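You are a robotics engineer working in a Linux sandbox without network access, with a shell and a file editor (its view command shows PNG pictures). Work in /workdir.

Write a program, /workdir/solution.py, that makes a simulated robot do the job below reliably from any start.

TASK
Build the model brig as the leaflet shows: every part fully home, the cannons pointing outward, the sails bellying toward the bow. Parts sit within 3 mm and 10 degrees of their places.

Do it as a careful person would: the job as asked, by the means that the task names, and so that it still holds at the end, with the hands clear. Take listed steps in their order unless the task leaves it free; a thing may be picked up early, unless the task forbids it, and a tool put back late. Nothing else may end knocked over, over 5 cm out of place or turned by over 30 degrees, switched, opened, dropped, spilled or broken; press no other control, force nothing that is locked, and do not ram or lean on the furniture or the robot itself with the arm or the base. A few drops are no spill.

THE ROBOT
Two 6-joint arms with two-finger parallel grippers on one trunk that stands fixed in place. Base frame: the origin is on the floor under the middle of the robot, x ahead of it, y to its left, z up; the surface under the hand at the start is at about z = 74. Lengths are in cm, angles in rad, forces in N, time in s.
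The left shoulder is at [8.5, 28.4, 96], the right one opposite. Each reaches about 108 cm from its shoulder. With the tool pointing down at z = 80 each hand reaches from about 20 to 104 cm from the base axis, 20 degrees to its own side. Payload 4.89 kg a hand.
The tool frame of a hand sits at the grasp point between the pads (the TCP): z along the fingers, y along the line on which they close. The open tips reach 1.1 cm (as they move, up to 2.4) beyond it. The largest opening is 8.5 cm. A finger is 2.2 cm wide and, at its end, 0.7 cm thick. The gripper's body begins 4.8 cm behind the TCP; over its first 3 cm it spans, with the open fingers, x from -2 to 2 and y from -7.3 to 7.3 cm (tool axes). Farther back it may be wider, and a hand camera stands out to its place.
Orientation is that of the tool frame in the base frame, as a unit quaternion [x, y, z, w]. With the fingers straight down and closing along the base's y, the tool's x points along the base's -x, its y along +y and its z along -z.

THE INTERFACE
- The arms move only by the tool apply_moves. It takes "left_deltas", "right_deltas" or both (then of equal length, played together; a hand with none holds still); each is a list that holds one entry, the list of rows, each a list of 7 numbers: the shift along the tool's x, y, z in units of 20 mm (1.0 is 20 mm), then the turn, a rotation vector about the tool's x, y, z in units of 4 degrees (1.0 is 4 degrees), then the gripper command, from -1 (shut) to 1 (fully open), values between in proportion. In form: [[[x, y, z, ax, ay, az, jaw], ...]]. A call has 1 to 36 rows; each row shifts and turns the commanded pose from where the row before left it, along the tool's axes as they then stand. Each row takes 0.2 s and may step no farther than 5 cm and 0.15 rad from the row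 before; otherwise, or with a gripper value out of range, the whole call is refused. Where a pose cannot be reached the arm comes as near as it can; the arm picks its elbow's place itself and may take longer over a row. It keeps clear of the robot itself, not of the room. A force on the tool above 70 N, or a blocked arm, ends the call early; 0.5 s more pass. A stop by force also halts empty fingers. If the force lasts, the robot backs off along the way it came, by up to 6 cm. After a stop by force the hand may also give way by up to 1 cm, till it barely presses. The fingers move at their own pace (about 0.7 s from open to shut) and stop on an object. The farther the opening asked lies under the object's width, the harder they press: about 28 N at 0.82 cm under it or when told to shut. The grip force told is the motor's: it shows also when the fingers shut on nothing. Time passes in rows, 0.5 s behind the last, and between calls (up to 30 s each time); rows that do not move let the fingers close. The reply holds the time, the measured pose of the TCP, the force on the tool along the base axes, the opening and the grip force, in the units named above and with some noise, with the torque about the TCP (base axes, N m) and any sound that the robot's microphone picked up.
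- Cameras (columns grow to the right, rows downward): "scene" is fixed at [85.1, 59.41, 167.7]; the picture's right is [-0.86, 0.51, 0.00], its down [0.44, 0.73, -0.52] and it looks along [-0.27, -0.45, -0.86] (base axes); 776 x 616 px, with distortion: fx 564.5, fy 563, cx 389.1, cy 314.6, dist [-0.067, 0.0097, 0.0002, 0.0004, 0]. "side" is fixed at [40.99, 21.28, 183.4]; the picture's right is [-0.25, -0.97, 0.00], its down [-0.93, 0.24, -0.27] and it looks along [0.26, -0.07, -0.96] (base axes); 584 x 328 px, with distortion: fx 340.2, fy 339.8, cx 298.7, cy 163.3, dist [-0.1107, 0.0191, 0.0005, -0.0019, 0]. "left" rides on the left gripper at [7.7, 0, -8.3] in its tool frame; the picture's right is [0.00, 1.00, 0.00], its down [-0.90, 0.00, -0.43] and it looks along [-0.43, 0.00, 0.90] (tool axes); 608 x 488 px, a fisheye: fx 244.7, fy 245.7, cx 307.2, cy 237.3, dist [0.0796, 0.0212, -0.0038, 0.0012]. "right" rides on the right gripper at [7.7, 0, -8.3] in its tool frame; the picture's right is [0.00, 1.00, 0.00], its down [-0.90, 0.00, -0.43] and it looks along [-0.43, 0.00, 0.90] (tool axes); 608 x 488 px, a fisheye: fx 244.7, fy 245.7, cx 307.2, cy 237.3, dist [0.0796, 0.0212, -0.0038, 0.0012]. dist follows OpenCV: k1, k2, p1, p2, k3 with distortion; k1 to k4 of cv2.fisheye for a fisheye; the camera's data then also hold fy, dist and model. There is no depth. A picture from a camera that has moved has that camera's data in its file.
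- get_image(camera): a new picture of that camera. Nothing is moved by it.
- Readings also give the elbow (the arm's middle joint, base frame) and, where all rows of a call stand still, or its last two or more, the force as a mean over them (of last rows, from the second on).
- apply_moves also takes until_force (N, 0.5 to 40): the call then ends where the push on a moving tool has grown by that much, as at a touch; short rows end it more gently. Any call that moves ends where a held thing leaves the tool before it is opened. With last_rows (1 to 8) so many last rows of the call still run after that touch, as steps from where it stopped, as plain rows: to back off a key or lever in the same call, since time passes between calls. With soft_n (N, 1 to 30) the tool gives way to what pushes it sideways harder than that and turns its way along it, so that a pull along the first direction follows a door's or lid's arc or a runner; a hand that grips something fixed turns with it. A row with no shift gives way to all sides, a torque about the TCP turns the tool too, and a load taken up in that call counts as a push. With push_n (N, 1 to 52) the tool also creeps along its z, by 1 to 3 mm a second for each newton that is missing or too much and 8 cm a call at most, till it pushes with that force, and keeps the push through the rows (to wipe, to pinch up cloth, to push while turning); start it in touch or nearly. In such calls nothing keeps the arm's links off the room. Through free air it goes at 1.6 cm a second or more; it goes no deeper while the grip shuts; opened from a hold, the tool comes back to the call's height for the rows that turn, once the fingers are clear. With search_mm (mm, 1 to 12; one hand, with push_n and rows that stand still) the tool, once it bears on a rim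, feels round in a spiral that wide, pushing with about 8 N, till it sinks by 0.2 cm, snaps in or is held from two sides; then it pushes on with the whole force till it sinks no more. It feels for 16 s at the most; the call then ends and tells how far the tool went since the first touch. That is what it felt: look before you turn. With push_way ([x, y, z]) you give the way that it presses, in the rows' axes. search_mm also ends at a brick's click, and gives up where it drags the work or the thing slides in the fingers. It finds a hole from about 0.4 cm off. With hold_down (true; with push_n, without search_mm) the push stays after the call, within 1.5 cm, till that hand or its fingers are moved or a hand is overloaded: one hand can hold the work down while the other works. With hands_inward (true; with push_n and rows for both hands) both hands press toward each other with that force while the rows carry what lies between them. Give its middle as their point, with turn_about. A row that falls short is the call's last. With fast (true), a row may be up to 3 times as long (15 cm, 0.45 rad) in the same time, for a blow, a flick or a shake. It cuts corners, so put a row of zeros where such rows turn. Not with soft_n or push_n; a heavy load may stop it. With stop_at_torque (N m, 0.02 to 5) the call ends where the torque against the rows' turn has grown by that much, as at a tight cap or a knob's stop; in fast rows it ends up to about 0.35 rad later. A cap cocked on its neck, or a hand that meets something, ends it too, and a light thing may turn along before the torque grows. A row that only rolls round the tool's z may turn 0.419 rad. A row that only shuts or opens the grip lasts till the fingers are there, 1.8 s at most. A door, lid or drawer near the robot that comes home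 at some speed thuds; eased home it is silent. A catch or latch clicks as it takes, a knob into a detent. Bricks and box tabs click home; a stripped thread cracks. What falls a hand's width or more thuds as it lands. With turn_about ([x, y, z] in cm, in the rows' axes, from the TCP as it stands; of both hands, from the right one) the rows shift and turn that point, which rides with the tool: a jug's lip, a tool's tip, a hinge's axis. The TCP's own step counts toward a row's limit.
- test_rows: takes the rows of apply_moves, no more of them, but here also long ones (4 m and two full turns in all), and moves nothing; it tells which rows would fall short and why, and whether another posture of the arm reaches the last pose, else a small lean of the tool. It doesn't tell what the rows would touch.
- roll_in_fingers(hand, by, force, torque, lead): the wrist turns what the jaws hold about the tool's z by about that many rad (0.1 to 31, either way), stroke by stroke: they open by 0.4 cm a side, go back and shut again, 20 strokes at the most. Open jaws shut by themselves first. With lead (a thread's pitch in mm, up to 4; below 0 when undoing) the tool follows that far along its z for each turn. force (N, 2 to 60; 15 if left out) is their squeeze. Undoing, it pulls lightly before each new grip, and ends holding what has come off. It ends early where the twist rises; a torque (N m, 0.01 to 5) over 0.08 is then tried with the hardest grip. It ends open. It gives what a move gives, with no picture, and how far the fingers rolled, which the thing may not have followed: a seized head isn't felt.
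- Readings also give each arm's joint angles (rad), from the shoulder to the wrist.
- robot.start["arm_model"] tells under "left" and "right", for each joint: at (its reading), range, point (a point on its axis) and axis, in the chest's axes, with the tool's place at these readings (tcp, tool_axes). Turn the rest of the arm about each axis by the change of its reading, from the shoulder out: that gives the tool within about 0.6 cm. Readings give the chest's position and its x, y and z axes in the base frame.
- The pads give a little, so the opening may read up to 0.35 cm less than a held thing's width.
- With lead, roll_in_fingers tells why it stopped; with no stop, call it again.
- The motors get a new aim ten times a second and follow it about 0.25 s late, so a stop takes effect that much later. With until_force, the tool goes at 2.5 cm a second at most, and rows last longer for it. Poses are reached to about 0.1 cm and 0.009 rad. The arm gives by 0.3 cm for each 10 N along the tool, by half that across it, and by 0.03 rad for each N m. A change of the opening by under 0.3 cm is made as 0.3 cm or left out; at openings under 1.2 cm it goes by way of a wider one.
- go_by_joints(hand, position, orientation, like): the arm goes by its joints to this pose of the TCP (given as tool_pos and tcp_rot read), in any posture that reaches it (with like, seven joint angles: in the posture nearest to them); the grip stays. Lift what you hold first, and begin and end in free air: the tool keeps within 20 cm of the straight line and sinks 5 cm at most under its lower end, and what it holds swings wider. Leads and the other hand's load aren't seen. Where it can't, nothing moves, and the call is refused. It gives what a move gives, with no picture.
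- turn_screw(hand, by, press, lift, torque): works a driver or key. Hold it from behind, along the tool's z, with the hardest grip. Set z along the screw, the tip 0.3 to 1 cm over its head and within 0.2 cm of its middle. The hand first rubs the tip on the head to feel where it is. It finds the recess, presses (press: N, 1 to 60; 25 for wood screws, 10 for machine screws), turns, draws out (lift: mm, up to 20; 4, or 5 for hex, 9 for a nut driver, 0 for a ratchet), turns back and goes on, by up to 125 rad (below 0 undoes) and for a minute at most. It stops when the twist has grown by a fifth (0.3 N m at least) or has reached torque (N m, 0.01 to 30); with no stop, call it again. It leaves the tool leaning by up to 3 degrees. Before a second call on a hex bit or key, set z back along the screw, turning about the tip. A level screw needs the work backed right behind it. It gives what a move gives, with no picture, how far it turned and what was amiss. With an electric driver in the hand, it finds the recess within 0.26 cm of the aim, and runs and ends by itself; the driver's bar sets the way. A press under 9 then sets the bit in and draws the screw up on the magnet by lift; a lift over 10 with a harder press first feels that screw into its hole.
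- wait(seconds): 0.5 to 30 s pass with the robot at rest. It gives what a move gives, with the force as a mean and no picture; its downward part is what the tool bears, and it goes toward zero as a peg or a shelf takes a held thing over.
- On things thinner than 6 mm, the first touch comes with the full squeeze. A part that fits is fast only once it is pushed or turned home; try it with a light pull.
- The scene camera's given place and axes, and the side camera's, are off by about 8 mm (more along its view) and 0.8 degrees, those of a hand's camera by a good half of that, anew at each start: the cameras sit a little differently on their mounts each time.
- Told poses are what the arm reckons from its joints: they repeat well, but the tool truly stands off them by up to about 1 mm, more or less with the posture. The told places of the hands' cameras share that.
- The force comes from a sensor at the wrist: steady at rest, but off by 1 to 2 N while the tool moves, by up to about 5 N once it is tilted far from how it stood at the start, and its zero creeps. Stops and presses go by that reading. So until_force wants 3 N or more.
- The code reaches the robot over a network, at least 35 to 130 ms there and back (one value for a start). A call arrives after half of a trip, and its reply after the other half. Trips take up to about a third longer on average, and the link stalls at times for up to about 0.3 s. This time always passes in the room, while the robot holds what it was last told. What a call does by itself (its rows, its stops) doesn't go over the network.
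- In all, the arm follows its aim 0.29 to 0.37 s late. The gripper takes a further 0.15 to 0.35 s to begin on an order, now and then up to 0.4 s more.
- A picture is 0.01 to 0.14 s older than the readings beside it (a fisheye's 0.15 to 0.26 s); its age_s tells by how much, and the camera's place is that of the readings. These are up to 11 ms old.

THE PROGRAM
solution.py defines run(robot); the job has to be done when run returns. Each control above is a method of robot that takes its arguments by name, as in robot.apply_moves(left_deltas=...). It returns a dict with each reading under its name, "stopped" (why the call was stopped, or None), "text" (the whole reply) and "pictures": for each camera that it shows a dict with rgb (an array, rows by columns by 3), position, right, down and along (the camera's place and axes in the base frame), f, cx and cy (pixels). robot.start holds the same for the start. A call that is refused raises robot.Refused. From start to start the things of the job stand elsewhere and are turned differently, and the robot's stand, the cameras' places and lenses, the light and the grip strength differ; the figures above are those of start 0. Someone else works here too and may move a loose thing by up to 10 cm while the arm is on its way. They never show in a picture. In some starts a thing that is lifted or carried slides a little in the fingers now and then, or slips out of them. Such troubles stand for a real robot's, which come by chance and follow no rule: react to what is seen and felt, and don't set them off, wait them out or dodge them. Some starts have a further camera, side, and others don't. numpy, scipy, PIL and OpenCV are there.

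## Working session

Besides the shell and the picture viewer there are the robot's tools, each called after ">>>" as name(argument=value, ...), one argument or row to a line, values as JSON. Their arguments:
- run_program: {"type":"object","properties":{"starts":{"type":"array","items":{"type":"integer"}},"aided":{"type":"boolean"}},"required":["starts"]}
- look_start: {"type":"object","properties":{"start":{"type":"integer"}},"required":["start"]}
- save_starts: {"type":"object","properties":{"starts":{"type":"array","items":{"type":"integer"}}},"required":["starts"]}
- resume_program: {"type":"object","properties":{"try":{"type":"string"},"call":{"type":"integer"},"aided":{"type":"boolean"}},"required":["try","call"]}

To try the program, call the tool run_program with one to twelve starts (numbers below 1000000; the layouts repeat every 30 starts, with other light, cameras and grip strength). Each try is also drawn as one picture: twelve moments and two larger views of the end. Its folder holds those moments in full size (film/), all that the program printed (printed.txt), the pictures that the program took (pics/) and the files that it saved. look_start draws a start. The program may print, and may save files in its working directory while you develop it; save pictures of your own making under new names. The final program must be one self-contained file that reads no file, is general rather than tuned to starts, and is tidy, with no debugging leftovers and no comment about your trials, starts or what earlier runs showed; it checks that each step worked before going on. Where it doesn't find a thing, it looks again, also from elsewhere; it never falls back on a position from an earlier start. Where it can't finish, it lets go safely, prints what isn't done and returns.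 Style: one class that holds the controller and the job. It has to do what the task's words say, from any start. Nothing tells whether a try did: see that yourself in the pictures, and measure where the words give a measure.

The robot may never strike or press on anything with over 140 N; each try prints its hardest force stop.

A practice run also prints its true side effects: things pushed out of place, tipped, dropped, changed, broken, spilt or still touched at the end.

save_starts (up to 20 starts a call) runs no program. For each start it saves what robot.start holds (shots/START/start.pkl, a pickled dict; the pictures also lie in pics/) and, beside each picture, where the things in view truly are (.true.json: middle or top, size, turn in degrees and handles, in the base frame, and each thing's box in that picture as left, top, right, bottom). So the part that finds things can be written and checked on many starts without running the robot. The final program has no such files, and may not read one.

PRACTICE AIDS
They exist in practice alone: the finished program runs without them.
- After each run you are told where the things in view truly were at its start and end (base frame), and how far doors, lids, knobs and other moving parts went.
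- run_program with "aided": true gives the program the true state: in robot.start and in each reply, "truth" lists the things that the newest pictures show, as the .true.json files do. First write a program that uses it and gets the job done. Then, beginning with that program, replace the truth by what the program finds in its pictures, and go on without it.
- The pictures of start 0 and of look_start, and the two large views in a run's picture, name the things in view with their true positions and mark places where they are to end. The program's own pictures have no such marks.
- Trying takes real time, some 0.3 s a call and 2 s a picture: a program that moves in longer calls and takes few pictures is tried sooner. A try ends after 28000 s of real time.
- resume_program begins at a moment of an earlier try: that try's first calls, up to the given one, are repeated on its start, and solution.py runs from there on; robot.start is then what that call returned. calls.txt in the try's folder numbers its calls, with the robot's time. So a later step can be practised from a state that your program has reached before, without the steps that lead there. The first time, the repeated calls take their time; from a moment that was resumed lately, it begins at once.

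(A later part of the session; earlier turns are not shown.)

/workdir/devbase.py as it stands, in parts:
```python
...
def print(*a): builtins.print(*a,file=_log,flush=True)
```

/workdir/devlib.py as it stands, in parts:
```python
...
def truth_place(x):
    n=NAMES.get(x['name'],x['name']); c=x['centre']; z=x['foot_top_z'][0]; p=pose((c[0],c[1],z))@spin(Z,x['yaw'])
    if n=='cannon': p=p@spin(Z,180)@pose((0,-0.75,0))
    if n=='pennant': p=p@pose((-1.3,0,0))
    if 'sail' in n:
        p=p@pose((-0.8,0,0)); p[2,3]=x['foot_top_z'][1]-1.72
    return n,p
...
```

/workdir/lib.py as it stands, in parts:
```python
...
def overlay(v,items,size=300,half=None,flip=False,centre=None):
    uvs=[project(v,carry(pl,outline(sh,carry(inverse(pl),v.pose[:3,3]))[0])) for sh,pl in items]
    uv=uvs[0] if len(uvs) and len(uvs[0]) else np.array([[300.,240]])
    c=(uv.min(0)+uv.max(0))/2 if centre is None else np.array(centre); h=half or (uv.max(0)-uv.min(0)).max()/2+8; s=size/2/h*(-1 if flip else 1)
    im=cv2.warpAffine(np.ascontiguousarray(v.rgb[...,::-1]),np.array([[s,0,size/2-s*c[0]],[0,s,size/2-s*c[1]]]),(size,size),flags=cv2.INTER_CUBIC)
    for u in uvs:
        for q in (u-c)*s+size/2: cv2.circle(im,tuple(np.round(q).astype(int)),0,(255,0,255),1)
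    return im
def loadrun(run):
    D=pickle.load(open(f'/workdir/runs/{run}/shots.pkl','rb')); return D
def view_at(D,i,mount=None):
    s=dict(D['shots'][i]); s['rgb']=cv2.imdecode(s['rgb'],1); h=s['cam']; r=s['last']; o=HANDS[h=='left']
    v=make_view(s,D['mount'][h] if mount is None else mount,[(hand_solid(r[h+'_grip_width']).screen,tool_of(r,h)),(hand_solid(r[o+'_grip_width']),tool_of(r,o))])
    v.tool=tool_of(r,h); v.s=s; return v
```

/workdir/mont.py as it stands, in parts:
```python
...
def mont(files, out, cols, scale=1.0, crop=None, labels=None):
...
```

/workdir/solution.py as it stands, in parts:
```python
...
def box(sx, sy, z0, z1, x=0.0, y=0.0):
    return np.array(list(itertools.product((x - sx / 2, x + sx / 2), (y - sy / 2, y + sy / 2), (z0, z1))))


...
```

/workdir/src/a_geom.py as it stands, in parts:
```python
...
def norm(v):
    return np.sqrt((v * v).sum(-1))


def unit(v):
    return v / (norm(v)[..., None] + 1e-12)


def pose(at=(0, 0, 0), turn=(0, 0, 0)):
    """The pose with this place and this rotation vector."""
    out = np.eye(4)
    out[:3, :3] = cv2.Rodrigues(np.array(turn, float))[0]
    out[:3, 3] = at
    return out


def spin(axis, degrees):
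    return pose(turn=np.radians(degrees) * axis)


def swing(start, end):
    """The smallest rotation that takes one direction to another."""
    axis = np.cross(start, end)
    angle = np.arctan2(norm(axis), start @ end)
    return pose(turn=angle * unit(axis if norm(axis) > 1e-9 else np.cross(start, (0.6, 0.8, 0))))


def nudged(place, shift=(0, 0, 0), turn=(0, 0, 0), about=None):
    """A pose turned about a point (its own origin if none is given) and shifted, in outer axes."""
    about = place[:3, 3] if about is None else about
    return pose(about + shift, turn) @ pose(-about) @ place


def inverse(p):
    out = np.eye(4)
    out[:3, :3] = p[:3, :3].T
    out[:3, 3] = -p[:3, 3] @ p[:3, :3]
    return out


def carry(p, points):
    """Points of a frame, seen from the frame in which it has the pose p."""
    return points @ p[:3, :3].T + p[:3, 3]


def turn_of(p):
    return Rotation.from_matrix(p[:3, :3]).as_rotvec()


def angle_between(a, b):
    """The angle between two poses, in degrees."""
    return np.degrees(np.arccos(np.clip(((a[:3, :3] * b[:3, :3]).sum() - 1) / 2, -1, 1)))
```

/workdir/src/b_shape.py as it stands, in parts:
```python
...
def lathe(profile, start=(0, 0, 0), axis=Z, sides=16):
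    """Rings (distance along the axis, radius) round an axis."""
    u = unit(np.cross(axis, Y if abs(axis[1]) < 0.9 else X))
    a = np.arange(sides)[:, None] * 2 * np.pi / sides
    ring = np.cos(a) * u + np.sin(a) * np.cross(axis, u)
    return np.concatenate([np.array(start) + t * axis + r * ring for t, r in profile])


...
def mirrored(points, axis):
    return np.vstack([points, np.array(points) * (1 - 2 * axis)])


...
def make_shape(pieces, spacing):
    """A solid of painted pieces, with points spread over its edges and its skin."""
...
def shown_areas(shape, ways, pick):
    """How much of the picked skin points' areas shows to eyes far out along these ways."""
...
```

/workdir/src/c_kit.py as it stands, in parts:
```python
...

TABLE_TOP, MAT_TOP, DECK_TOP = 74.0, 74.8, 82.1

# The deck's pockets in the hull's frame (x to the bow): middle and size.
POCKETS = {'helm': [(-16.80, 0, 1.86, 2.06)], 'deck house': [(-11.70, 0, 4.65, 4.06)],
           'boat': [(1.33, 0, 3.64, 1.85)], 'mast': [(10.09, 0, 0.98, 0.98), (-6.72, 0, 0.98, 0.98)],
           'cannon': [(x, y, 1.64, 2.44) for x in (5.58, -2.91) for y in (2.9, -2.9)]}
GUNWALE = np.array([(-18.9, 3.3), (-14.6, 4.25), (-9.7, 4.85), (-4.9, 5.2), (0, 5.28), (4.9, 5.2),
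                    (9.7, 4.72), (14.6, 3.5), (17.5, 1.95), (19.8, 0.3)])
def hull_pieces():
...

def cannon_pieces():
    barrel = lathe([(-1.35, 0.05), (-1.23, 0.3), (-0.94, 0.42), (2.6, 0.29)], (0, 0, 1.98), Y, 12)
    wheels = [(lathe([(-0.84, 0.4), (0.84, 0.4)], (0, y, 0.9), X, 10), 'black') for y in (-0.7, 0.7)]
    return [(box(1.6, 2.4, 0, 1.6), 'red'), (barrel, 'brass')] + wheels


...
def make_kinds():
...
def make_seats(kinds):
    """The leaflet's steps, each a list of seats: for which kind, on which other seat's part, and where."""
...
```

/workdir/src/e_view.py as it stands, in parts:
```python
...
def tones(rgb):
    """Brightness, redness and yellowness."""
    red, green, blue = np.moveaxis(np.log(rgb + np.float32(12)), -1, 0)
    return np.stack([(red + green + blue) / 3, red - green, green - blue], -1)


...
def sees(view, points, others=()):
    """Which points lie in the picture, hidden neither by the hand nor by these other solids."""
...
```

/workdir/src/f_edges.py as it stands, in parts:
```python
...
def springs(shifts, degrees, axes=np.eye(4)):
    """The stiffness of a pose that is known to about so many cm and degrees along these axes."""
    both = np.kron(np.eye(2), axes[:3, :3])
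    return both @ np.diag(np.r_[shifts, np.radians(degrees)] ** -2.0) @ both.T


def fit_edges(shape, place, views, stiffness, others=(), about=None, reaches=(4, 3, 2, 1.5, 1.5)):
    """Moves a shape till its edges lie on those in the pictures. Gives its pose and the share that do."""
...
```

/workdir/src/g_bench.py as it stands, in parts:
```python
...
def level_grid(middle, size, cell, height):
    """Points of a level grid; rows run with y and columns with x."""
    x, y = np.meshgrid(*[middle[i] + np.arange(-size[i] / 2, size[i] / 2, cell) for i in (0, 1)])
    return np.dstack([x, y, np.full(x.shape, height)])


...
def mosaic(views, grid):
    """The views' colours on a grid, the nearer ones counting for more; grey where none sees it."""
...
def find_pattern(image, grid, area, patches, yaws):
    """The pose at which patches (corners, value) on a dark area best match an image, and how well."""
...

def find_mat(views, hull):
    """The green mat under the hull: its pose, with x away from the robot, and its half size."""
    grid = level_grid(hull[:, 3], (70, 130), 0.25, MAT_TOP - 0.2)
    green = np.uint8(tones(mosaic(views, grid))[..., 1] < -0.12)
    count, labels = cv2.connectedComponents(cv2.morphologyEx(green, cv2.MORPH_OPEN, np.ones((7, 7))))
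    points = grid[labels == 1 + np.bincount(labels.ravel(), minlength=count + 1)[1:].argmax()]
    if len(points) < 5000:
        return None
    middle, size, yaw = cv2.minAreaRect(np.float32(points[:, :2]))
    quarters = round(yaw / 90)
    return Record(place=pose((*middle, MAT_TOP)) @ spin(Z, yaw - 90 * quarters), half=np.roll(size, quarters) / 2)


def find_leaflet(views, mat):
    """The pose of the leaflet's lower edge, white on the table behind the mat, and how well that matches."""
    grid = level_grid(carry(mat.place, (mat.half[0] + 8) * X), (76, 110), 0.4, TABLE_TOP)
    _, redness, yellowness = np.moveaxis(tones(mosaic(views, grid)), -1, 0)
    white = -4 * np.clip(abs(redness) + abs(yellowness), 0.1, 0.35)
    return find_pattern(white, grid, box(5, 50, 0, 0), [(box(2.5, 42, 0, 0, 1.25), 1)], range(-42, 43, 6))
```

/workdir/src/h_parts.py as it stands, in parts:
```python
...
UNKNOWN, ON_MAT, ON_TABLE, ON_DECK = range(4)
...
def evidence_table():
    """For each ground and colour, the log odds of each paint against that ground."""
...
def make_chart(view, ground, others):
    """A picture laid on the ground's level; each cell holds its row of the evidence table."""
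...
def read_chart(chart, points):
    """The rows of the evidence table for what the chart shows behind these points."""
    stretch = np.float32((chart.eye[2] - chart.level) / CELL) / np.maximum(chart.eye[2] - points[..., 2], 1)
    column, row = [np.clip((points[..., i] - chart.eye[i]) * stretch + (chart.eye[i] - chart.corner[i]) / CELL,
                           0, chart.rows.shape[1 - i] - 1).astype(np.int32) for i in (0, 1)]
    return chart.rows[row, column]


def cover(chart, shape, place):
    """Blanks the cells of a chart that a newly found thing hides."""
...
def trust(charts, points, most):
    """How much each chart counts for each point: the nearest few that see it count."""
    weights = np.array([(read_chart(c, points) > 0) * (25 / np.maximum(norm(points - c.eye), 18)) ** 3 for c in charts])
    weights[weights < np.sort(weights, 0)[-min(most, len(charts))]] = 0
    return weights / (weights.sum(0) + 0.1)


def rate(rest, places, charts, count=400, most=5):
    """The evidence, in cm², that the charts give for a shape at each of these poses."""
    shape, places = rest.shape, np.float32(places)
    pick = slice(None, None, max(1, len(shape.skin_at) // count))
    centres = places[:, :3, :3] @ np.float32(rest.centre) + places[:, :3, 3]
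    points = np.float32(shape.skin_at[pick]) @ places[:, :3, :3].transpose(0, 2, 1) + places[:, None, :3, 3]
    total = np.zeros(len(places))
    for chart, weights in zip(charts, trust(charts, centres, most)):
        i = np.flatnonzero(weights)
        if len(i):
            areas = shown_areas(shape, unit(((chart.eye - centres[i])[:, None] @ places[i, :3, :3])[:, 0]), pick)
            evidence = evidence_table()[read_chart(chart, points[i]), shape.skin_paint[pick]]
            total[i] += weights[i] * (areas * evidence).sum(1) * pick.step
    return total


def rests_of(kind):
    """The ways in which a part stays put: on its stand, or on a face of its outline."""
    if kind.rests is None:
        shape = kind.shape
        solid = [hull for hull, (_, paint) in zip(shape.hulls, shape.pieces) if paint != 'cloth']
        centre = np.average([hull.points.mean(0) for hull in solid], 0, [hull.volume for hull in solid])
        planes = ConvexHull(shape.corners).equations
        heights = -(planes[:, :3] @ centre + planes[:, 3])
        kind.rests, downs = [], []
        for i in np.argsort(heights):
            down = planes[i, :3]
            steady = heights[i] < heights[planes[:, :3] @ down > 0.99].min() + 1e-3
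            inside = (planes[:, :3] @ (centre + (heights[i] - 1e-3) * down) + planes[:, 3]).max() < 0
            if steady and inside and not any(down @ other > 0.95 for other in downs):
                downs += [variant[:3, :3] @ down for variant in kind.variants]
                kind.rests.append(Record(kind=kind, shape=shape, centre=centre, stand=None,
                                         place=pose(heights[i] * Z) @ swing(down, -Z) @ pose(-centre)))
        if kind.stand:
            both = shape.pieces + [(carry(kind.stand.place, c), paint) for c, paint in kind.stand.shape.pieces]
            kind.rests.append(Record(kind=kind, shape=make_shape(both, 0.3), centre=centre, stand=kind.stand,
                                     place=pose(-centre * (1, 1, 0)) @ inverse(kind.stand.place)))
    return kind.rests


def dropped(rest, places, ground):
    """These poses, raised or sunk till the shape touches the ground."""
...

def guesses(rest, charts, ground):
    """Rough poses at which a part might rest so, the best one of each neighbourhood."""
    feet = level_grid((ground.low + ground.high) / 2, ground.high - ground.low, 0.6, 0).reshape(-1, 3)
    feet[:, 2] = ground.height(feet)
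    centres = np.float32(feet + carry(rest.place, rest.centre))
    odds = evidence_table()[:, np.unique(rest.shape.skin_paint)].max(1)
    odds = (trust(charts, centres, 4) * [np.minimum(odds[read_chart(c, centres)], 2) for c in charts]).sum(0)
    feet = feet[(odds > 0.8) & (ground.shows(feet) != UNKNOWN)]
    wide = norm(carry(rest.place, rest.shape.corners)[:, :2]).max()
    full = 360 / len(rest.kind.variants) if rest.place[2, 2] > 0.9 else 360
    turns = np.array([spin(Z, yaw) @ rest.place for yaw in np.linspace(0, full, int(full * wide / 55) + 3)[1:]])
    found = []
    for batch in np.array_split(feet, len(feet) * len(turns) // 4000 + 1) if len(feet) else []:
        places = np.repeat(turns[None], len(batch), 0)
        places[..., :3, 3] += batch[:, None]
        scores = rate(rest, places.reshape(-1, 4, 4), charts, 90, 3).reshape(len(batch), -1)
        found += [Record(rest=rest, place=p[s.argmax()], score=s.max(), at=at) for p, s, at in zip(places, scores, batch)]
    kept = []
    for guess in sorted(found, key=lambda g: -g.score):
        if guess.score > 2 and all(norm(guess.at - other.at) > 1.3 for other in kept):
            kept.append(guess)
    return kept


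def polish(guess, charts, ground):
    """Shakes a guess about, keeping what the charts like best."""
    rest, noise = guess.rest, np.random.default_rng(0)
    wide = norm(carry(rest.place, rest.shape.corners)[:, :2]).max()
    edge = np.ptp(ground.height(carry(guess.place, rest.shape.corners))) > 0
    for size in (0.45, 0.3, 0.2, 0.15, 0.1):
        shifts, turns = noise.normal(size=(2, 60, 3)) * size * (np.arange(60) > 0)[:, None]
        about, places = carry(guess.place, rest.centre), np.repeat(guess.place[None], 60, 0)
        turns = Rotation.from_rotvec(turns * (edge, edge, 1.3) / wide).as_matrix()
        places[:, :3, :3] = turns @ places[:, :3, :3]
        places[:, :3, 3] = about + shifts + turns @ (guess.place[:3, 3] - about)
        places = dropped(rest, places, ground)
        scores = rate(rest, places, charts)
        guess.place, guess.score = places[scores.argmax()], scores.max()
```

```bash
cd /workdir && python3 - <<'E'
s=open('src/g_bench.py').read()
a=s.index('def find_mat'); b=s.index('def find_leaflet')
s=s[:a]+'''def find_mat(views, hull):
    """The pose of the green mat under the hull, with x away from the robot, and how well that matches."""
    grid = level_grid(hull[:, 3], (130, 136), 0.4, MAT_TOP - 0.2)
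    green = -2.5 * np.clip(tones(mosaic(views, grid))[..., 1], -0.35, 0.05)
    return find_pattern(green, grid, box(*(2 * MAT_HALF + 4), 0, 0), [(box(*(2 * MAT_HALF - 0.4), 0, 0), 1)], range(-60, 61, 5))


'''+s[b:]
s=s.replace("level_grid(carry(mat.place, (mat.half[0] + 8) * X)","level_grid(carry(mat, (MAT_HALF[0] + 8) * X)")
s+='''def over_mat(mat, points, margin):
    return (abs((points[..., :2] - mat[:2, 3]) @ mat[:2, :2]) < MAT_HALF + margin).all(-1)


def bench_ground(mat, middle, half):
    """A stretch of the mat and the table: how high its points lie, and what they show."""
    def shows(points):
        on_table = (points[..., :2] - mat[:2, 3]) @ mat[:2, 0] > -MAT_HALF[0] - TABLE_LIP
        return np.where(over_mat(mat, points, -0.6), ON_MAT, ON_TABLE * on_table)
    return Record(level=MAT_TOP, low=middle[:2] - half, high=middle[:2] + half, shows=shows,
                  height=lambda points: np.where(over_mat(mat, points, -0.3), MAT_TOP, TABLE_TOP))


def deck_ground(hull):
    """The same for the deck."""
    def shows(points):
        x, y, _ = np.moveaxis(carry(inverse(hull), points), -1, 0)
        bare = abs(y) < np.interp(x, *GUNWALE.T, left=0, right=0) - 0.5
        for at_x, at_y, sx, sy in itertools.chain(*POCKETS.values()):
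            bare &= (abs(x - at_x) > sx / 2 + 0.1) | (abs(y - at_y) > sy / 2 + 0.1)
        return ON_DECK * bare
    return Record(level=DECK_TOP, low=hull[:2, 3] - 20, high=hull[:2, 3] + 20, shows=shows,
                  height=lambda points: np.full(points.shape[:-1], DECK_TOP))


'''
open('src/g_bench.py','w').write(s)
s=open('src/c_kit.py').read()
s=s.replace("74.0, 74.8, 82.1\n","74.0, 74.8, 82.1\nMAT_HALF, TABLE_LIP = np.array([17.0, 44.0]), 2.2\n")
s=s.replace("def cannon_pieces",'''def leaflet_pieces():
    return [(mirrored([(0, 21.2, 0), (14.8, 21.2, 26), (22, 21.2, 0)], Y), 'white')]


def cannon_pieces''')
open('src/c_kit.py','w').write(s)
s=open('src/h_parts.py').read()
s=s.replace("if steady and inside and not any","if steady and inside and heights[i] < 2 * heights.min() and not any")
s=s.replace(" and (ground.shows(feet) != UNKNOWN)","").replace("feet[(odds > 0.8) & (ground.shows(feet) != UNKNOWN)]","feet[odds > 0.8]")
s+='''def fit_part(thing, views, others):
    """Fits a loose part to the nearest pictures. Gives its pose and the share of its edges that they bear out."""
    views = sorted(views, key=lambda view: norm(view.pose[:3, 3] - thing.place[:3, 3]))
    views = [view for view in views if sees(view, carry(thing.place, thing.shape.cloud[::20]), others).mean() > 0.5][:4]
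    if thing.upright:
        return fit_edges(thing.shape, thing.place, views, springs((0.5, 0.5, 0.02), (0.1, 0.1, 8)), others)
    return fit_edges(thing.shape, thing.place, views, springs((0.3, 0.3, 0.06), (3, 3, 4)), others)


def sharpen(guess, views, charts, ground, others):
    """Turns a guess into a part, fitted by its colours and then by its edges."""
    polish(guess, charts, ground)
    rest, place = guess.rest, guess.place
    upright = place[2, 2] > 0.99 and not rest.stand
    if upright:
        level = nudged(place, turn=turn_of(swing(place[:3, 2], Z)), about=carry(place, rest.centre))
        place = dropped(rest, level[None], ground)[0]
    thing = Record(kind=rest.kind, shape=rest.kind.shape, place=place, loose=True, upright=upright, rest=rest)
    thing.place, thing.share = fit_part(thing, views, others)
    thing.score = rate(rest, thing.place[None], charts)[0]
    return thing


def find_parts(wanted, views, ground, others):
    """Looks on some ground for parts of the wanted kinds, the clearest first; `others` are known to be there."""
    charts = [make_chart(view, ground, others) for view in views]
    kinds, found = {kind.name: kind for kind in wanted}.values(), []
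    pool = [guess for kind in kinds for rest in rests_of(kind) for guess in guesses(rest, charts, ground)]
    for _ in range(2 * len(wanted) + 2):
        pool = sorted((g for g in pool if g.score > 2 and sum(k is g.rest.kind for k in wanted)
                       > sum(thing.kind is g.rest.kind for thing in found)), key=lambda g: -g.score)
        if not pool:
            break
        lead, known = pool[0], others + [(thing.rest.shape, thing.place) for thing in found]
        rivals = [g for g in pool if norm(g.at - lead.at) < 2.5 and g.score > 0.6 * lead.score][:6]
        pool = [g for g in pool if not any(g is rival for rival in rivals)]
        best = max((sharpen(g, views, charts, ground, known) for g in rivals), key=lambda t: t.score * (0.2 + t.share))
        DEBUG(lead,rivals,best)
        if best.share > 0.22 and best.score > 3:
            found.append(best)
            for chart in charts:
                cover(chart, best.rest.shape, best.place)
            for guess in pool:
                if norm(guess.at - lead.at) < 2 * best.shape.radius + guess.rest.shape.radius:
                    guess.score = rate(guess.rest, guess.place[None], charts, 90, 3)[0]
    return found


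'''
open('src/h_parts.py','w').write(s)
E
cat > t8.py <<'E'
from devlib import *
import lib
kinds=make_kinds(); hs=make_shape(hull_pieces(),0.5); ls=make_shape(leaflet_pieces(),1.2)
wanted=[s.kind for st in make_seats(kinds) for s in st]
V_=len(sys.argv)==2
lib.DEBUG=lambda lead,r,b: V_ and print('  lead',lead.rest.kind.name,lead.at[:2],round(lead.score,1),len(r),'->',b.kind.name,(-b.place[2,:3]).round(1),round(b.score,1),round(b.share,2))
for r in sys.argv[1:]:
    D=loadrun(r); hull=D['hull']; V=[view_at(D,i) for i in range(20)]; t=time.process_time()
    m,mq=find_mat(V,hull); l,q=find_leaflet(V,m)
    print('==',r,'mat',m[:2,3]-hull[:2,3],np.degrees(turn_of(m)[2]).round(1),round(mq,2),'leaf',l[:2,3]-hull[:2,3],round(q,2))
    g=bench_ground(m,m[:3,3],MAT_HALF+13); F=find_parts(wanted,V,g,[(hs,hull),(ls,l)]); t=time.process_time()-t
    left=list(F); bad=[]
    for x in D['truth']:
        n,p=truth_place(x); c=[f for f in left if f.kind.name==n and norm(carry(f.place,f.shape.middle)[:2]-x['centre'][:2])<1.2]
        if not c: bad.append(f"MISSED {n} {x['centre']} {x['tilt']}"); continue
        f=c[0]; left=[o for o in left if o is not f]; tilt=np.degrees(np.arccos(np.clip(f.place[2,2],-1,1)))
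        a=min(angle_between(f.place,p@v) for v in f.kind.variants); d=f.place[:3,3]-p[:3,3]
        if x['tilt']>5 or a>5 or norm(d)>0.35 or f.share<0.35: bad.append(f"{n} tilt {x['tilt']}/{tilt:.0f} ang {a:.0f} d {d.round(2)} sc {f.score:.0f} sh {f.share:.2f}")
    print('  cpu',round(t,1),'found',len(F),'extra',[(f.kind.name,f.place[:3,3].round(1).tolist(),round(f.place[2,2],2),round(f.score),round(f.share,2)) for f in left]); print(*['    '+b+'\n' for b in bad],end='')
    ims=[]
    for f in F:
        v=min([v for v in V if sees(v,carry(f.place,f.shape.cloud[::20]),[(hs,hull)]).mean()>0.8] or V,key=lambda v:norm(v.pose[:3,3]-f.place[:3,3])); ims.append(overlay(v,[(f.shape,f.place)],200))
    mont(ims,f'v/det_{r}.png',9)
E
python3 t8.py 012_start34
```

```text
== 012_start34 mat [-5. -2.] 0.0 0.56 leaf [20.8  4.2] 0.93
  lead wide sail [72.76  33.964] 121.3 2 -> wide sail [ 0.  0. -1.] 95.5 0.74
  lead wide sail [73.36  41.764] 103.5 1 -> wide sail [ 0.  0. -1.] 96.9 0.7
  lead deck house [51.76  -6.836] 95.9 1 -> deck house [ 0.  0. -1.] 95.6 0.61
  lead narrow sail [56.56  41.764] 81.1 2 -> narrow sail [ 0.  0. -1.] 76.4 0.68
  lead narrow sail [57.16  34.564] 78.6 6 -> narrow sail [ 0.  0. -1.] 71.2 0.73
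  lead mast [ 75.76  -27.236] 40.2 1 -> mast [ 0.  0. -1.] 39.0 0.45
  lead topmast [ 63.76  -32.036] 34.5 1 -> topmast [ 0. -0. -1.] 33.3 0.66
  lead boat [55.36   0.364] 34.2 3 -> boat [ 0. -0. -1.] 33.9 0.75
  lead topmast [67.96  -6.236] 27.6 6 -> topmast [ 0.8 -0.6  0.1] 23.5 0.16
  lead topmast [ 87.16  -27.836] 28.3 3 -> topmast [-1.   0.   0.2] 29.2 0.58
  lead mast [ 75.76  -33.836] 38.3 3 -> mast [ 0. -0. -1.] 37.0 0.54
  lead cannon [58.96  11.764] 19.4 2 -> cannon [-0. -0. -1.] 19.0 0.48
  lead cannon [49.36  11.764] 18.9 1 -> cannon [-0.  0. -1.] 18.8 0.53
  lead cannon [46.96  31.564] 13.7 3 -> cannon [ 0.  0. -1.] 13.8 0.51
  lead cannon [56.56  14.764] 19.3 1 -> cannon [-0. -0. -1.] 19.4 0.51
  lead helm [ 57.16  -11.036] 9.6 6 -> helm [-0. -0. -1.] 12.4 0.32
  lead pennant [ 52.36  -38.036] 7.0 4 -> pennant [-0. -0. -1.] 8.2 0.57
  lead pennant [ 53.56  -25.436] 8.1 4 -> pennant [-1.  -0.1  0. ] 7.4 0.31
  cpu 29.3 found 17 extra [('cannon', [46.9, 31.4, 74.0], np.float64(1.0), 14, np.float64(0.51)), ('pennant', [53.3, -24.0, 75.6], np.float64(-0.01), 7, np.float64(0.31))]
    MISSED cannon [46.9, 32.2, 75.3] 0
     helm tilt 0/0 ang 89 d [-0.07  0.07  0.01] sc 12 sh 0.32
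     mast tilt 0/1 ang 23 d [-0.12 -0.1  -0.08] sc 39 sh 0.45
     topmast tilt 99/99 ang 99 d [-4.83  0.12  3.01] sc 29 sh 0.58
```

View /workdir/v/det_012_start34.png

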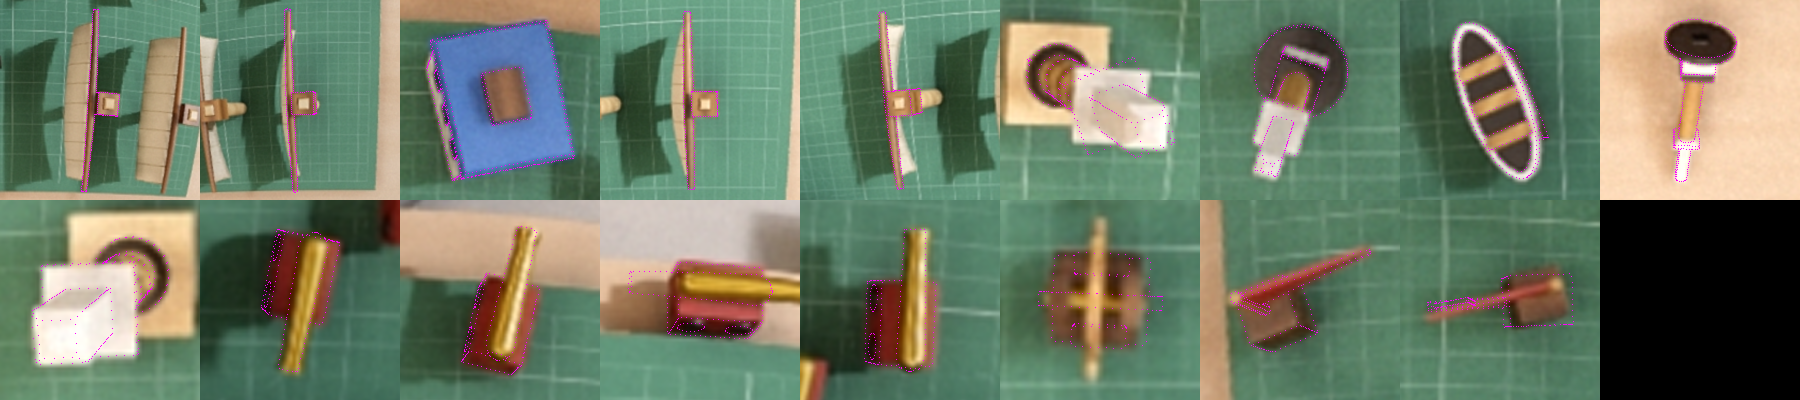

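```bash
cd /workdir && python3 -m cProfile -s tottime t8.py 012_start34 | grep -A22 tottime | cut -c1-130
```

```text
   ncalls  tottime  percall  cumtime  percall filename:lineno(function)
    77767    3.429    0.000    4.272    0.000 <string>:759(read_chart)
  1787110    3.111    0.000    3.111    0.000 {method 'reduce' of 'numpy.ufunc' objects}
     3336    2.937    0.001    9.755    0.003 <string>:783(rate)
  1717942    2.261    0.000    5.751    0.000 <string>:23(norm)
    29712    1.239    0.000    4.098    0.000 <string>:132(hides)
  1547068    1.215    0.000    5.330    0.000 <string>:853(<genexpr>)
    12716    0.937    0.000    0.937    0.000 {method 'reduceat' of 'numpy.ufunc' objects}
     3373    0.691    0.000    3.213    0.001 <string>:776(trust)
  1734589    0.488    0.000    3.656    0.000 {method 'sum' of 'numpy.ndarray' objects}
   156576    0.443    0.000    0.443    0.000 _methods.py:98(_clip)
     7207    0.442    0.000    0.442    0.000 <string>:485(project)
     9567    0.367    0.000    1.104    0.000 <string>:205(shown_areas)
    30889    0.357    0.000    1.145    0.000 numeric.py:1556(cross)
      174    0.346    0.002    0.346    0.002 {matchTemplate}
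  1734589    0.311    0.000    3.168    0.000 _methods.py:49(_sum)
   186219    0.280    0.000    0.441    0.000 numeric.py:1420(normalize_axis_tuple)
    58380    0.216    0.000    0.216    0.000 <string>:63(carry)
   239945    0.197    0.000    0.197    0.000 {method 'astype' of 'numpy.ndarray' objects}
       37    0.195    0.005   13.743    0.371 <string>:834(guesses)
    92990    0.188    0.000    0.711    0.000 numeric.py:1482(moveaxis)
       20    0.172    0.009    0.172    0.009 {imdecode}
    17485    0.166    0.000    5.493    0.000 {built-in method builtins.all}
```

```bash
cd /workdir && python3 - <<'E'
s=open('src/h_parts.py').read()
a=s.index('def rate('); b=s.index('def rests_of')
s=s[:a]+'''def rate(rest, places, charts, trusts, count=300):
    """The evidence, in cm², that the charts give for a part resting so at each of these poses."""
    shape, places = rest.shape, np.float32(places)
    pick = slice(None, None, max(1, len(shape.skin_at) // count))
    points = np.float32(shape.skin_at[pick]) @ places[:, :3, :3].transpose(0, 2, 1) + places[:, None, :3, 3]
    total = np.zeros(len(places))
    for chart, weights in zip(charts, np.broadcast_to(trusts, (len(charts), len(places)))):
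        i = np.flatnonzero(weights)
        if len(i):
            eyes = ((chart.eye - places[i, :3, 3])[:, None] @ places[i, :3, :3])[:, 0]
            areas = shown_areas(shape, unit(eyes - np.float32(rest.centre)), pick)
            evidence = evidence_table()[read_chart(chart, points[i]), shape.skin_paint[pick]]
            total[i] += weights[i] * (areas * evidence).sum(1) * pick.step
    return total


'''+s[b:]
a=s.index('def guesses('); b=s.index('def fit_part')
s=s[:a]+'''def guesses(rest, charts, ground):
    """Rough poses at which a part might rest so: the best for each neighbourhood and heading."""
    feet = level_grid((ground.low + ground.high) / 2, ground.high - ground.low, 0.6, 0).reshape(-1, 3)
    feet[:, 2] = ground.height(feet)
    centres = np.float32(feet + carry(rest.place, rest.centre))
    trusts, odds = trust(charts, centres, 4), evidence_table()[:, np.unique(rest.shape.skin_paint)].max(1)
    likely = np.flatnonzero((trusts * [np.minimum(odds[read_chart(c, centres)], 2) for c in charts]).sum(0) > 0.9)
    full = 360 / len(rest.kind.variants) if abs(rest.place[2, 2]) > 0.9 else 360
    yaws = np.linspace(0, full, int(full * rest.wide / 50) + 4)[1:]
    turns, scores = np.array([spin(Z, yaw) @ rest.place for yaw in yaws]), np.zeros((len(feet), len(yaws)))
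    for first in range(0, len(likely), 100):
        batch = likely[first:first + 100]
        places = np.repeat(turns[None], len(batch), 0)
        places[..., :3, 3] += feet[batch, None]
        scores[batch] = rate(rest, places.reshape(-1, 4, 4), charts, trusts[:, batch].repeat(len(yaws), 1),
                             90).reshape(len(batch), -1)
    kept, feet, scores = [], feet[likely], scores[likely]
    while len(kept) < 60 and scores.max(initial=0) > 2:
        i, j = np.unravel_index(scores.argmax(), scores.shape)
        kept.append(Record(rest=rest, place=pose(feet[i]) @ turns[j], score=scores[i, j], at=feet[i]))
        alike = abs((yaws - yaws[j] + full / 2) % full - full / 2) < min(50, full / 3)
        scores[np.outer(norm(feet - feet[i]) < 1.5, alike)] = 0
    return kept


def polish(guess, charts, trusts, ground):
    """Shakes a guess about, keeping what the charts like best."""
    rest, noise = guess.rest, np.random.default_rng(0)
    on_edge = np.ptp(ground.height(carry(guess.place, rest.shape.corners))) > 0 and not rest.stand
    for size in (0.4, 0.3, 0.2, 0.12):
        shifts, turns = noise.normal(size=(2, 50, 3)) * size * (np.arange(50) > 0)[:, None]
        about, places = carry(guess.place, rest.centre), np.repeat(guess.place[None], 50, 0)
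        turns = Rotation.from_rotvec(turns * (on_edge, on_edge, 1.3) / rest.wide).as_matrix()
        places[:, :3, :3] = turns @ places[:, :3, :3]
        places[:, :3, 3] = about + shifts + turns @ (guess.place[:3, 3] - about)
        places = dropped(rest, places, ground)
        scores = rate(rest, places, charts, trusts)
        guess.place, guess.score = places[scores.argmax()], scores.max()


'''+s[b:]
a=s.index('def fit_part')
s=s[:a]+'''def views_on(shape, place, views, others):
    """The nearest few views that show most of a shape."""
    points = carry(place, shape.cloud[::20])
    views = sorted(views, key=lambda view: norm(view.pose[:3, 3] - place[:3, 3]))
    return list(itertools.islice((view for view in views if sees(view, points, others).mean() > 0.5), 4))


def fit_part(thing, views, others):
    """Fits a loose part's edges to pictures. Gives its pose and the share of them that they bear out."""
    stiffness = springs((0.5, 0.5, 0.02), (0.1, 0.1, 8)) if thing.upright else springs((0.3, 0.3, 0.06), (3, 3, 6))
    return fit_edges(thing.rest.shape, thing.place, views, stiffness, others)


def best_of(rivals, views, charts, ground, others):
    """The part that best explains the spot on which these guesses compete."""
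    lead, things = rivals[0], []
    trusts = trust(charts, np.float32([carry(lead.place, lead.rest.centre)]), 6)
    for guess in rivals:
        polish(guess, charts, trusts, ground)
    rivals = sorted(rivals, key=lambda guess: -guess.score)
    views = views_on(rivals[0].rest.shape, rivals[0].place, views, others)
    for guess in [guess for guess in rivals[:6] if guess.score >= 0.65 * rivals[0].score] or [lead]:
        rest, place = guess.rest, guess.place
        upright = place[2, 2] > 0.99 and not rest.stand
        if upright:
            level = nudged(place, turn=turn_of(swing(place[:3, 2], Z)), about=carry(place, rest.centre))
            place = dropped(rest, level[None], ground)[0]
        thing = Record(kind=rest.kind, shape=rest.kind.shape, place=place, loose=True, upright=upright, rest=rest)
        thing.place, thing.share = fit_part(thing, views, others)
        thing.score = rate(rest, thing.place[None], charts, trusts)[0]
        things.append(thing)
    DEBUG(lead,things)
    return max(things, key=lambda thing: thing.score * (0.1 + thing.share))


def find_parts(wanted, views, ground, others):
    """Looks on some ground for parts of the wanted kinds, the clearest first; `others` are known to be there."""
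    charts, found = [make_chart(view, ground, others) for view in views], []

    def lacking(kind):
        return sum(other is kind for other in wanted) > sum(thing.kind is kind for thing in found)

    for on_stand in (True, False):
        kinds = filter(lacking, {kind.name: kind for kind in wanted}.values())
        pool = [guess for kind in kinds for rest in rests_of(kind) if bool(rest.stand) == on_stand
                for guess in guesses(rest, charts, ground)]
        for _ in range(2 * len(wanted) + 2):
            pool = sorted((g for g in pool if g.score > 2 and lacking(g.rest.kind)), key=lambda g: -g.score)
            if not pool:
                break
            lead = pool[0]
            near = [norm(g.at - lead.at) < 2.5 for g in pool]
            rivals = [g for g in itertools.compress(pool, near) if g.score > 0.55 * lead.score][:14]
            best = best_of(rivals, views, charts, ground, others + [(t.rest.shape, t.place) for t in found])
            pool = [g for g, gone in zip(pool, near) if not gone]
            if best.share > (0.35 if on_stand else 0.25) and best.score > (15 if on_stand else 3):
                found.append(best)
                for chart in charts:
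                    cover(chart, best.rest.shape, best.place)
                for g in pool:
                    if norm(g.at - lead.at) < best.shape.radius + g.rest.shape.radius + 2:
                        trusts = trust(charts, np.float32([carry(g.place, g.rest.centre)]), 4)
                        g.score = rate(g.rest, g.place[None], charts, trusts, 90)[0]
    return found


'''
s=s.replace('''                                     place=pose(-centre * (1, 1, 0)) @ inverse(kind.stand.place)))
''','''                                     place=pose(-centre * (1, 1, 0)) @ inverse(kind.stand.place)))
        for rest in kind.rests:
            rest.wide = norm(carry(rest.place, rest.shape.corners)[:, :2]).max()
''')
open('src/h_parts.py','w').write(s)
s=open('src/c_kit.py').read()
s=s.replace('''    return [(box(1.8, 2.0, 0, 1.0), 'brown'), (lathe([(-0.13, 1.22), (0.13, 1.22)], (0, 0, 2.6), X), 'wheel')] + \\
           [(box(0.39, 1.05, 1.0, 3.07, x), 'brown') for x in (-0.705, 0.705)]''','''    wheel = [(lathe([(-x, r), (x, r)], (0, 0, 2.6), X, sides), 'wheel') for x, r, sides in ((0.13, 1.22, 16), (0.55, 0.13, 8))]
    return [(box(1.8, 2.0, 0, 1.0), 'brown')] + wheel + [(box(0.39, 1.05, 1.0, 3.07, x), 'brown') for x in (-0.705, 0.705)]''')
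open('src/c_kit.py','w').write(s)
s=open('t8.py').read()
a=s.index('lib.DEBUG'); b=s.index('for r in')
s=s[:a]+"lib.DEBUG=lambda lead,T: V_ and print('  lead',lead.at[:2].round(1),*[f'| {b.kind.name} {(-b.place[2,:3]).round(1)+0} y{np.degrees(np.arctan2(b.place[1,0],b.place[0,0])):.0f} {b.score:.1f} {b.share:.2f}' for b in T])\n"+s[b:]
s=s.replace("round(f.place[2,2],2),round(f.score),round(f.share,2))","float(round(f.place[2,2],2)),round(f.score),float(round(f.share,2)))")
s=s.replace("if x['tilt']>5 or a>5 or norm(d)>0.35 or","if (x['tilt']>5 and abs(tilt-x['tilt'])>5) or (x['tilt']<=5 and (a>5 or norm(d)>0.35)) or")
open('t8.py','w').write(s)
E
python3 t8.py 012_start34 | cut -c1-250
```

```text
== 012_start34 mat [-5. -2.] 0.0 0.56 leaf [20.8  4.2] 0.93
  lead [72.8 34. ] | wide sail [ 0.  0. -1.] y-90 122.5 0.75 | narrow sail [ 0.  0. -1.] y-90 97.6 0.64
  lead [72.2 41.8] | wide sail [ 0.  0. -1.] y-90 100.9 0.70 | wide sail [ 0.  0. -1.] y-90 101.0 0.70 | narrow sail [ 0.  0. -1.] y-90 75.5 0.58
  lead [56.6 41.8] | narrow sail [ 0.  0. -1.] y-90 78.2 0.66
  lead [57.2 34. ] | narrow sail [ 0.  0. -1.] y-90 72.8 0.73 | narrow sail [ 0.  0. -1.] y-90 72.7 0.73
  lead [ 75.8 -27.2] | mast [ 0.  0. -1.] y90 41.0 0.62 | mast [ 0.  0. -1.] y0 40.9 0.63 | mast [ 0.  0. -1.] y40 37.5 0.34
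  lead [ 75.8 -33.8] | mast [ 0.  0. -1.] y0 37.9 0.63 | mast [ 0.  0. -1.] y90 32.2 0.63
  lead [51.8 -6.8] | deck house [ 0.  0. -1.] y14 94.3 0.61 | deck house [ 0.  0. -1.] y104 66.8 0.26 | deck house [ 0.  0. -1.] y92 64.5 0.22
  lead [ 63.8 -32. ] | topmast [ 0.  0. -1.] y-19 33.9 0.66 | topmast [ 0.  0. -1.] y71 31.7 0.66 | topmast [ 0.  0. -1.] y71 31.7 0.66
  lead [68.  -6.2] | topmast [ 0.8 -0.6  0.2] y157 24.9 0.14 | topmast [ 0.8 -0.6  0.2] y165 24.8 0.14 | topmast [0.9 0.4 0.1] y-31 23.2 0.23 | topmast [0.9 0.4 0.2] y-53 24.0 0.14 | topmast [-1.   0.1  0.2] y47 25.1 0.23 | topmast [-1.   0.1  0.2] y
  lead [55.4  0.4] | boat [ 0.  0. -1.] y20 34.5 0.75
  lead [ 87.2 -27.8] | topmast [1.  0.2 0.1] y-129 29.3 0.56 | topmast [ 0.8 -0.5  0.1] y99 29.1 0.46 | topmast [-1.   0.   0.2] y-19 30.3 0.59
  lead [59.  11.8] | cannon [ 0.  0. -1.] y-99 18.6 0.48 | cannon [ 0.  0. -1.] y81 14.7 0.42
  lead [56.6 14.8] | cannon [ 0.  0. -1.] y92 19.5 0.50 | cannon [ 0.  0. -1.] y-86 14.7 0.44
  lead [49.4 11.8] | cannon [ 0.  0. -1.] y78 18.8 0.54 | cannon [ 0.  0. -1.] y-102 15.6 0.47
  lead [47.  31.6] | cannon [ 0.  0. -1.] y1 16.4 0.58 | cannon [ 0.  0. -1.] y-179 13.7 0.52
  lead [ 57.2 -11.6] | helm [ 0.  0. -1.] y86 16.3 0.54 | helm [ 0.  0. -1.] y86 16.2 0.54 | helm [ 0.  0. -1.] y178 12.8 0.33
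  lead [ 53.6 -25.4] | pennant [ 0.  0. -1.] y-72 8.5 0.48 | pennant [-1.  -0.1  0. ] y-1 7.4 0.29 | pennant [ 0.  0. -1.] y100 7.1 0.36 | pennant [ 0.  0. -1.] y-122 7.1 0.26 | pennant [ 0.8  0.  -0.6] y-77 6.6 0.29 | pennant [-1.  0.  0.] y23 6.3 0
  lead [ 52.4 -38. ] | pennant [ 0.  0. -1.] y107 8.2 0.57 | pennant [-0.9  0.2 -0.3] y-35 7.5 0.43 | pennant [ 0.8  0.3 -0.4] y-130 5.8 0.35 | pennant [ 0.  0. -1.] y-108 6.1 0.30 | pennant [ 0.  0. -1.] y73 5.4 0.38 | pennant [-0.9 -0.3  0.2] y-0 6
  cpu 13.7 found 17 extra [('pennant', [53.3, -25.0, 74.8], 1.0, 8, 0.48)]
```

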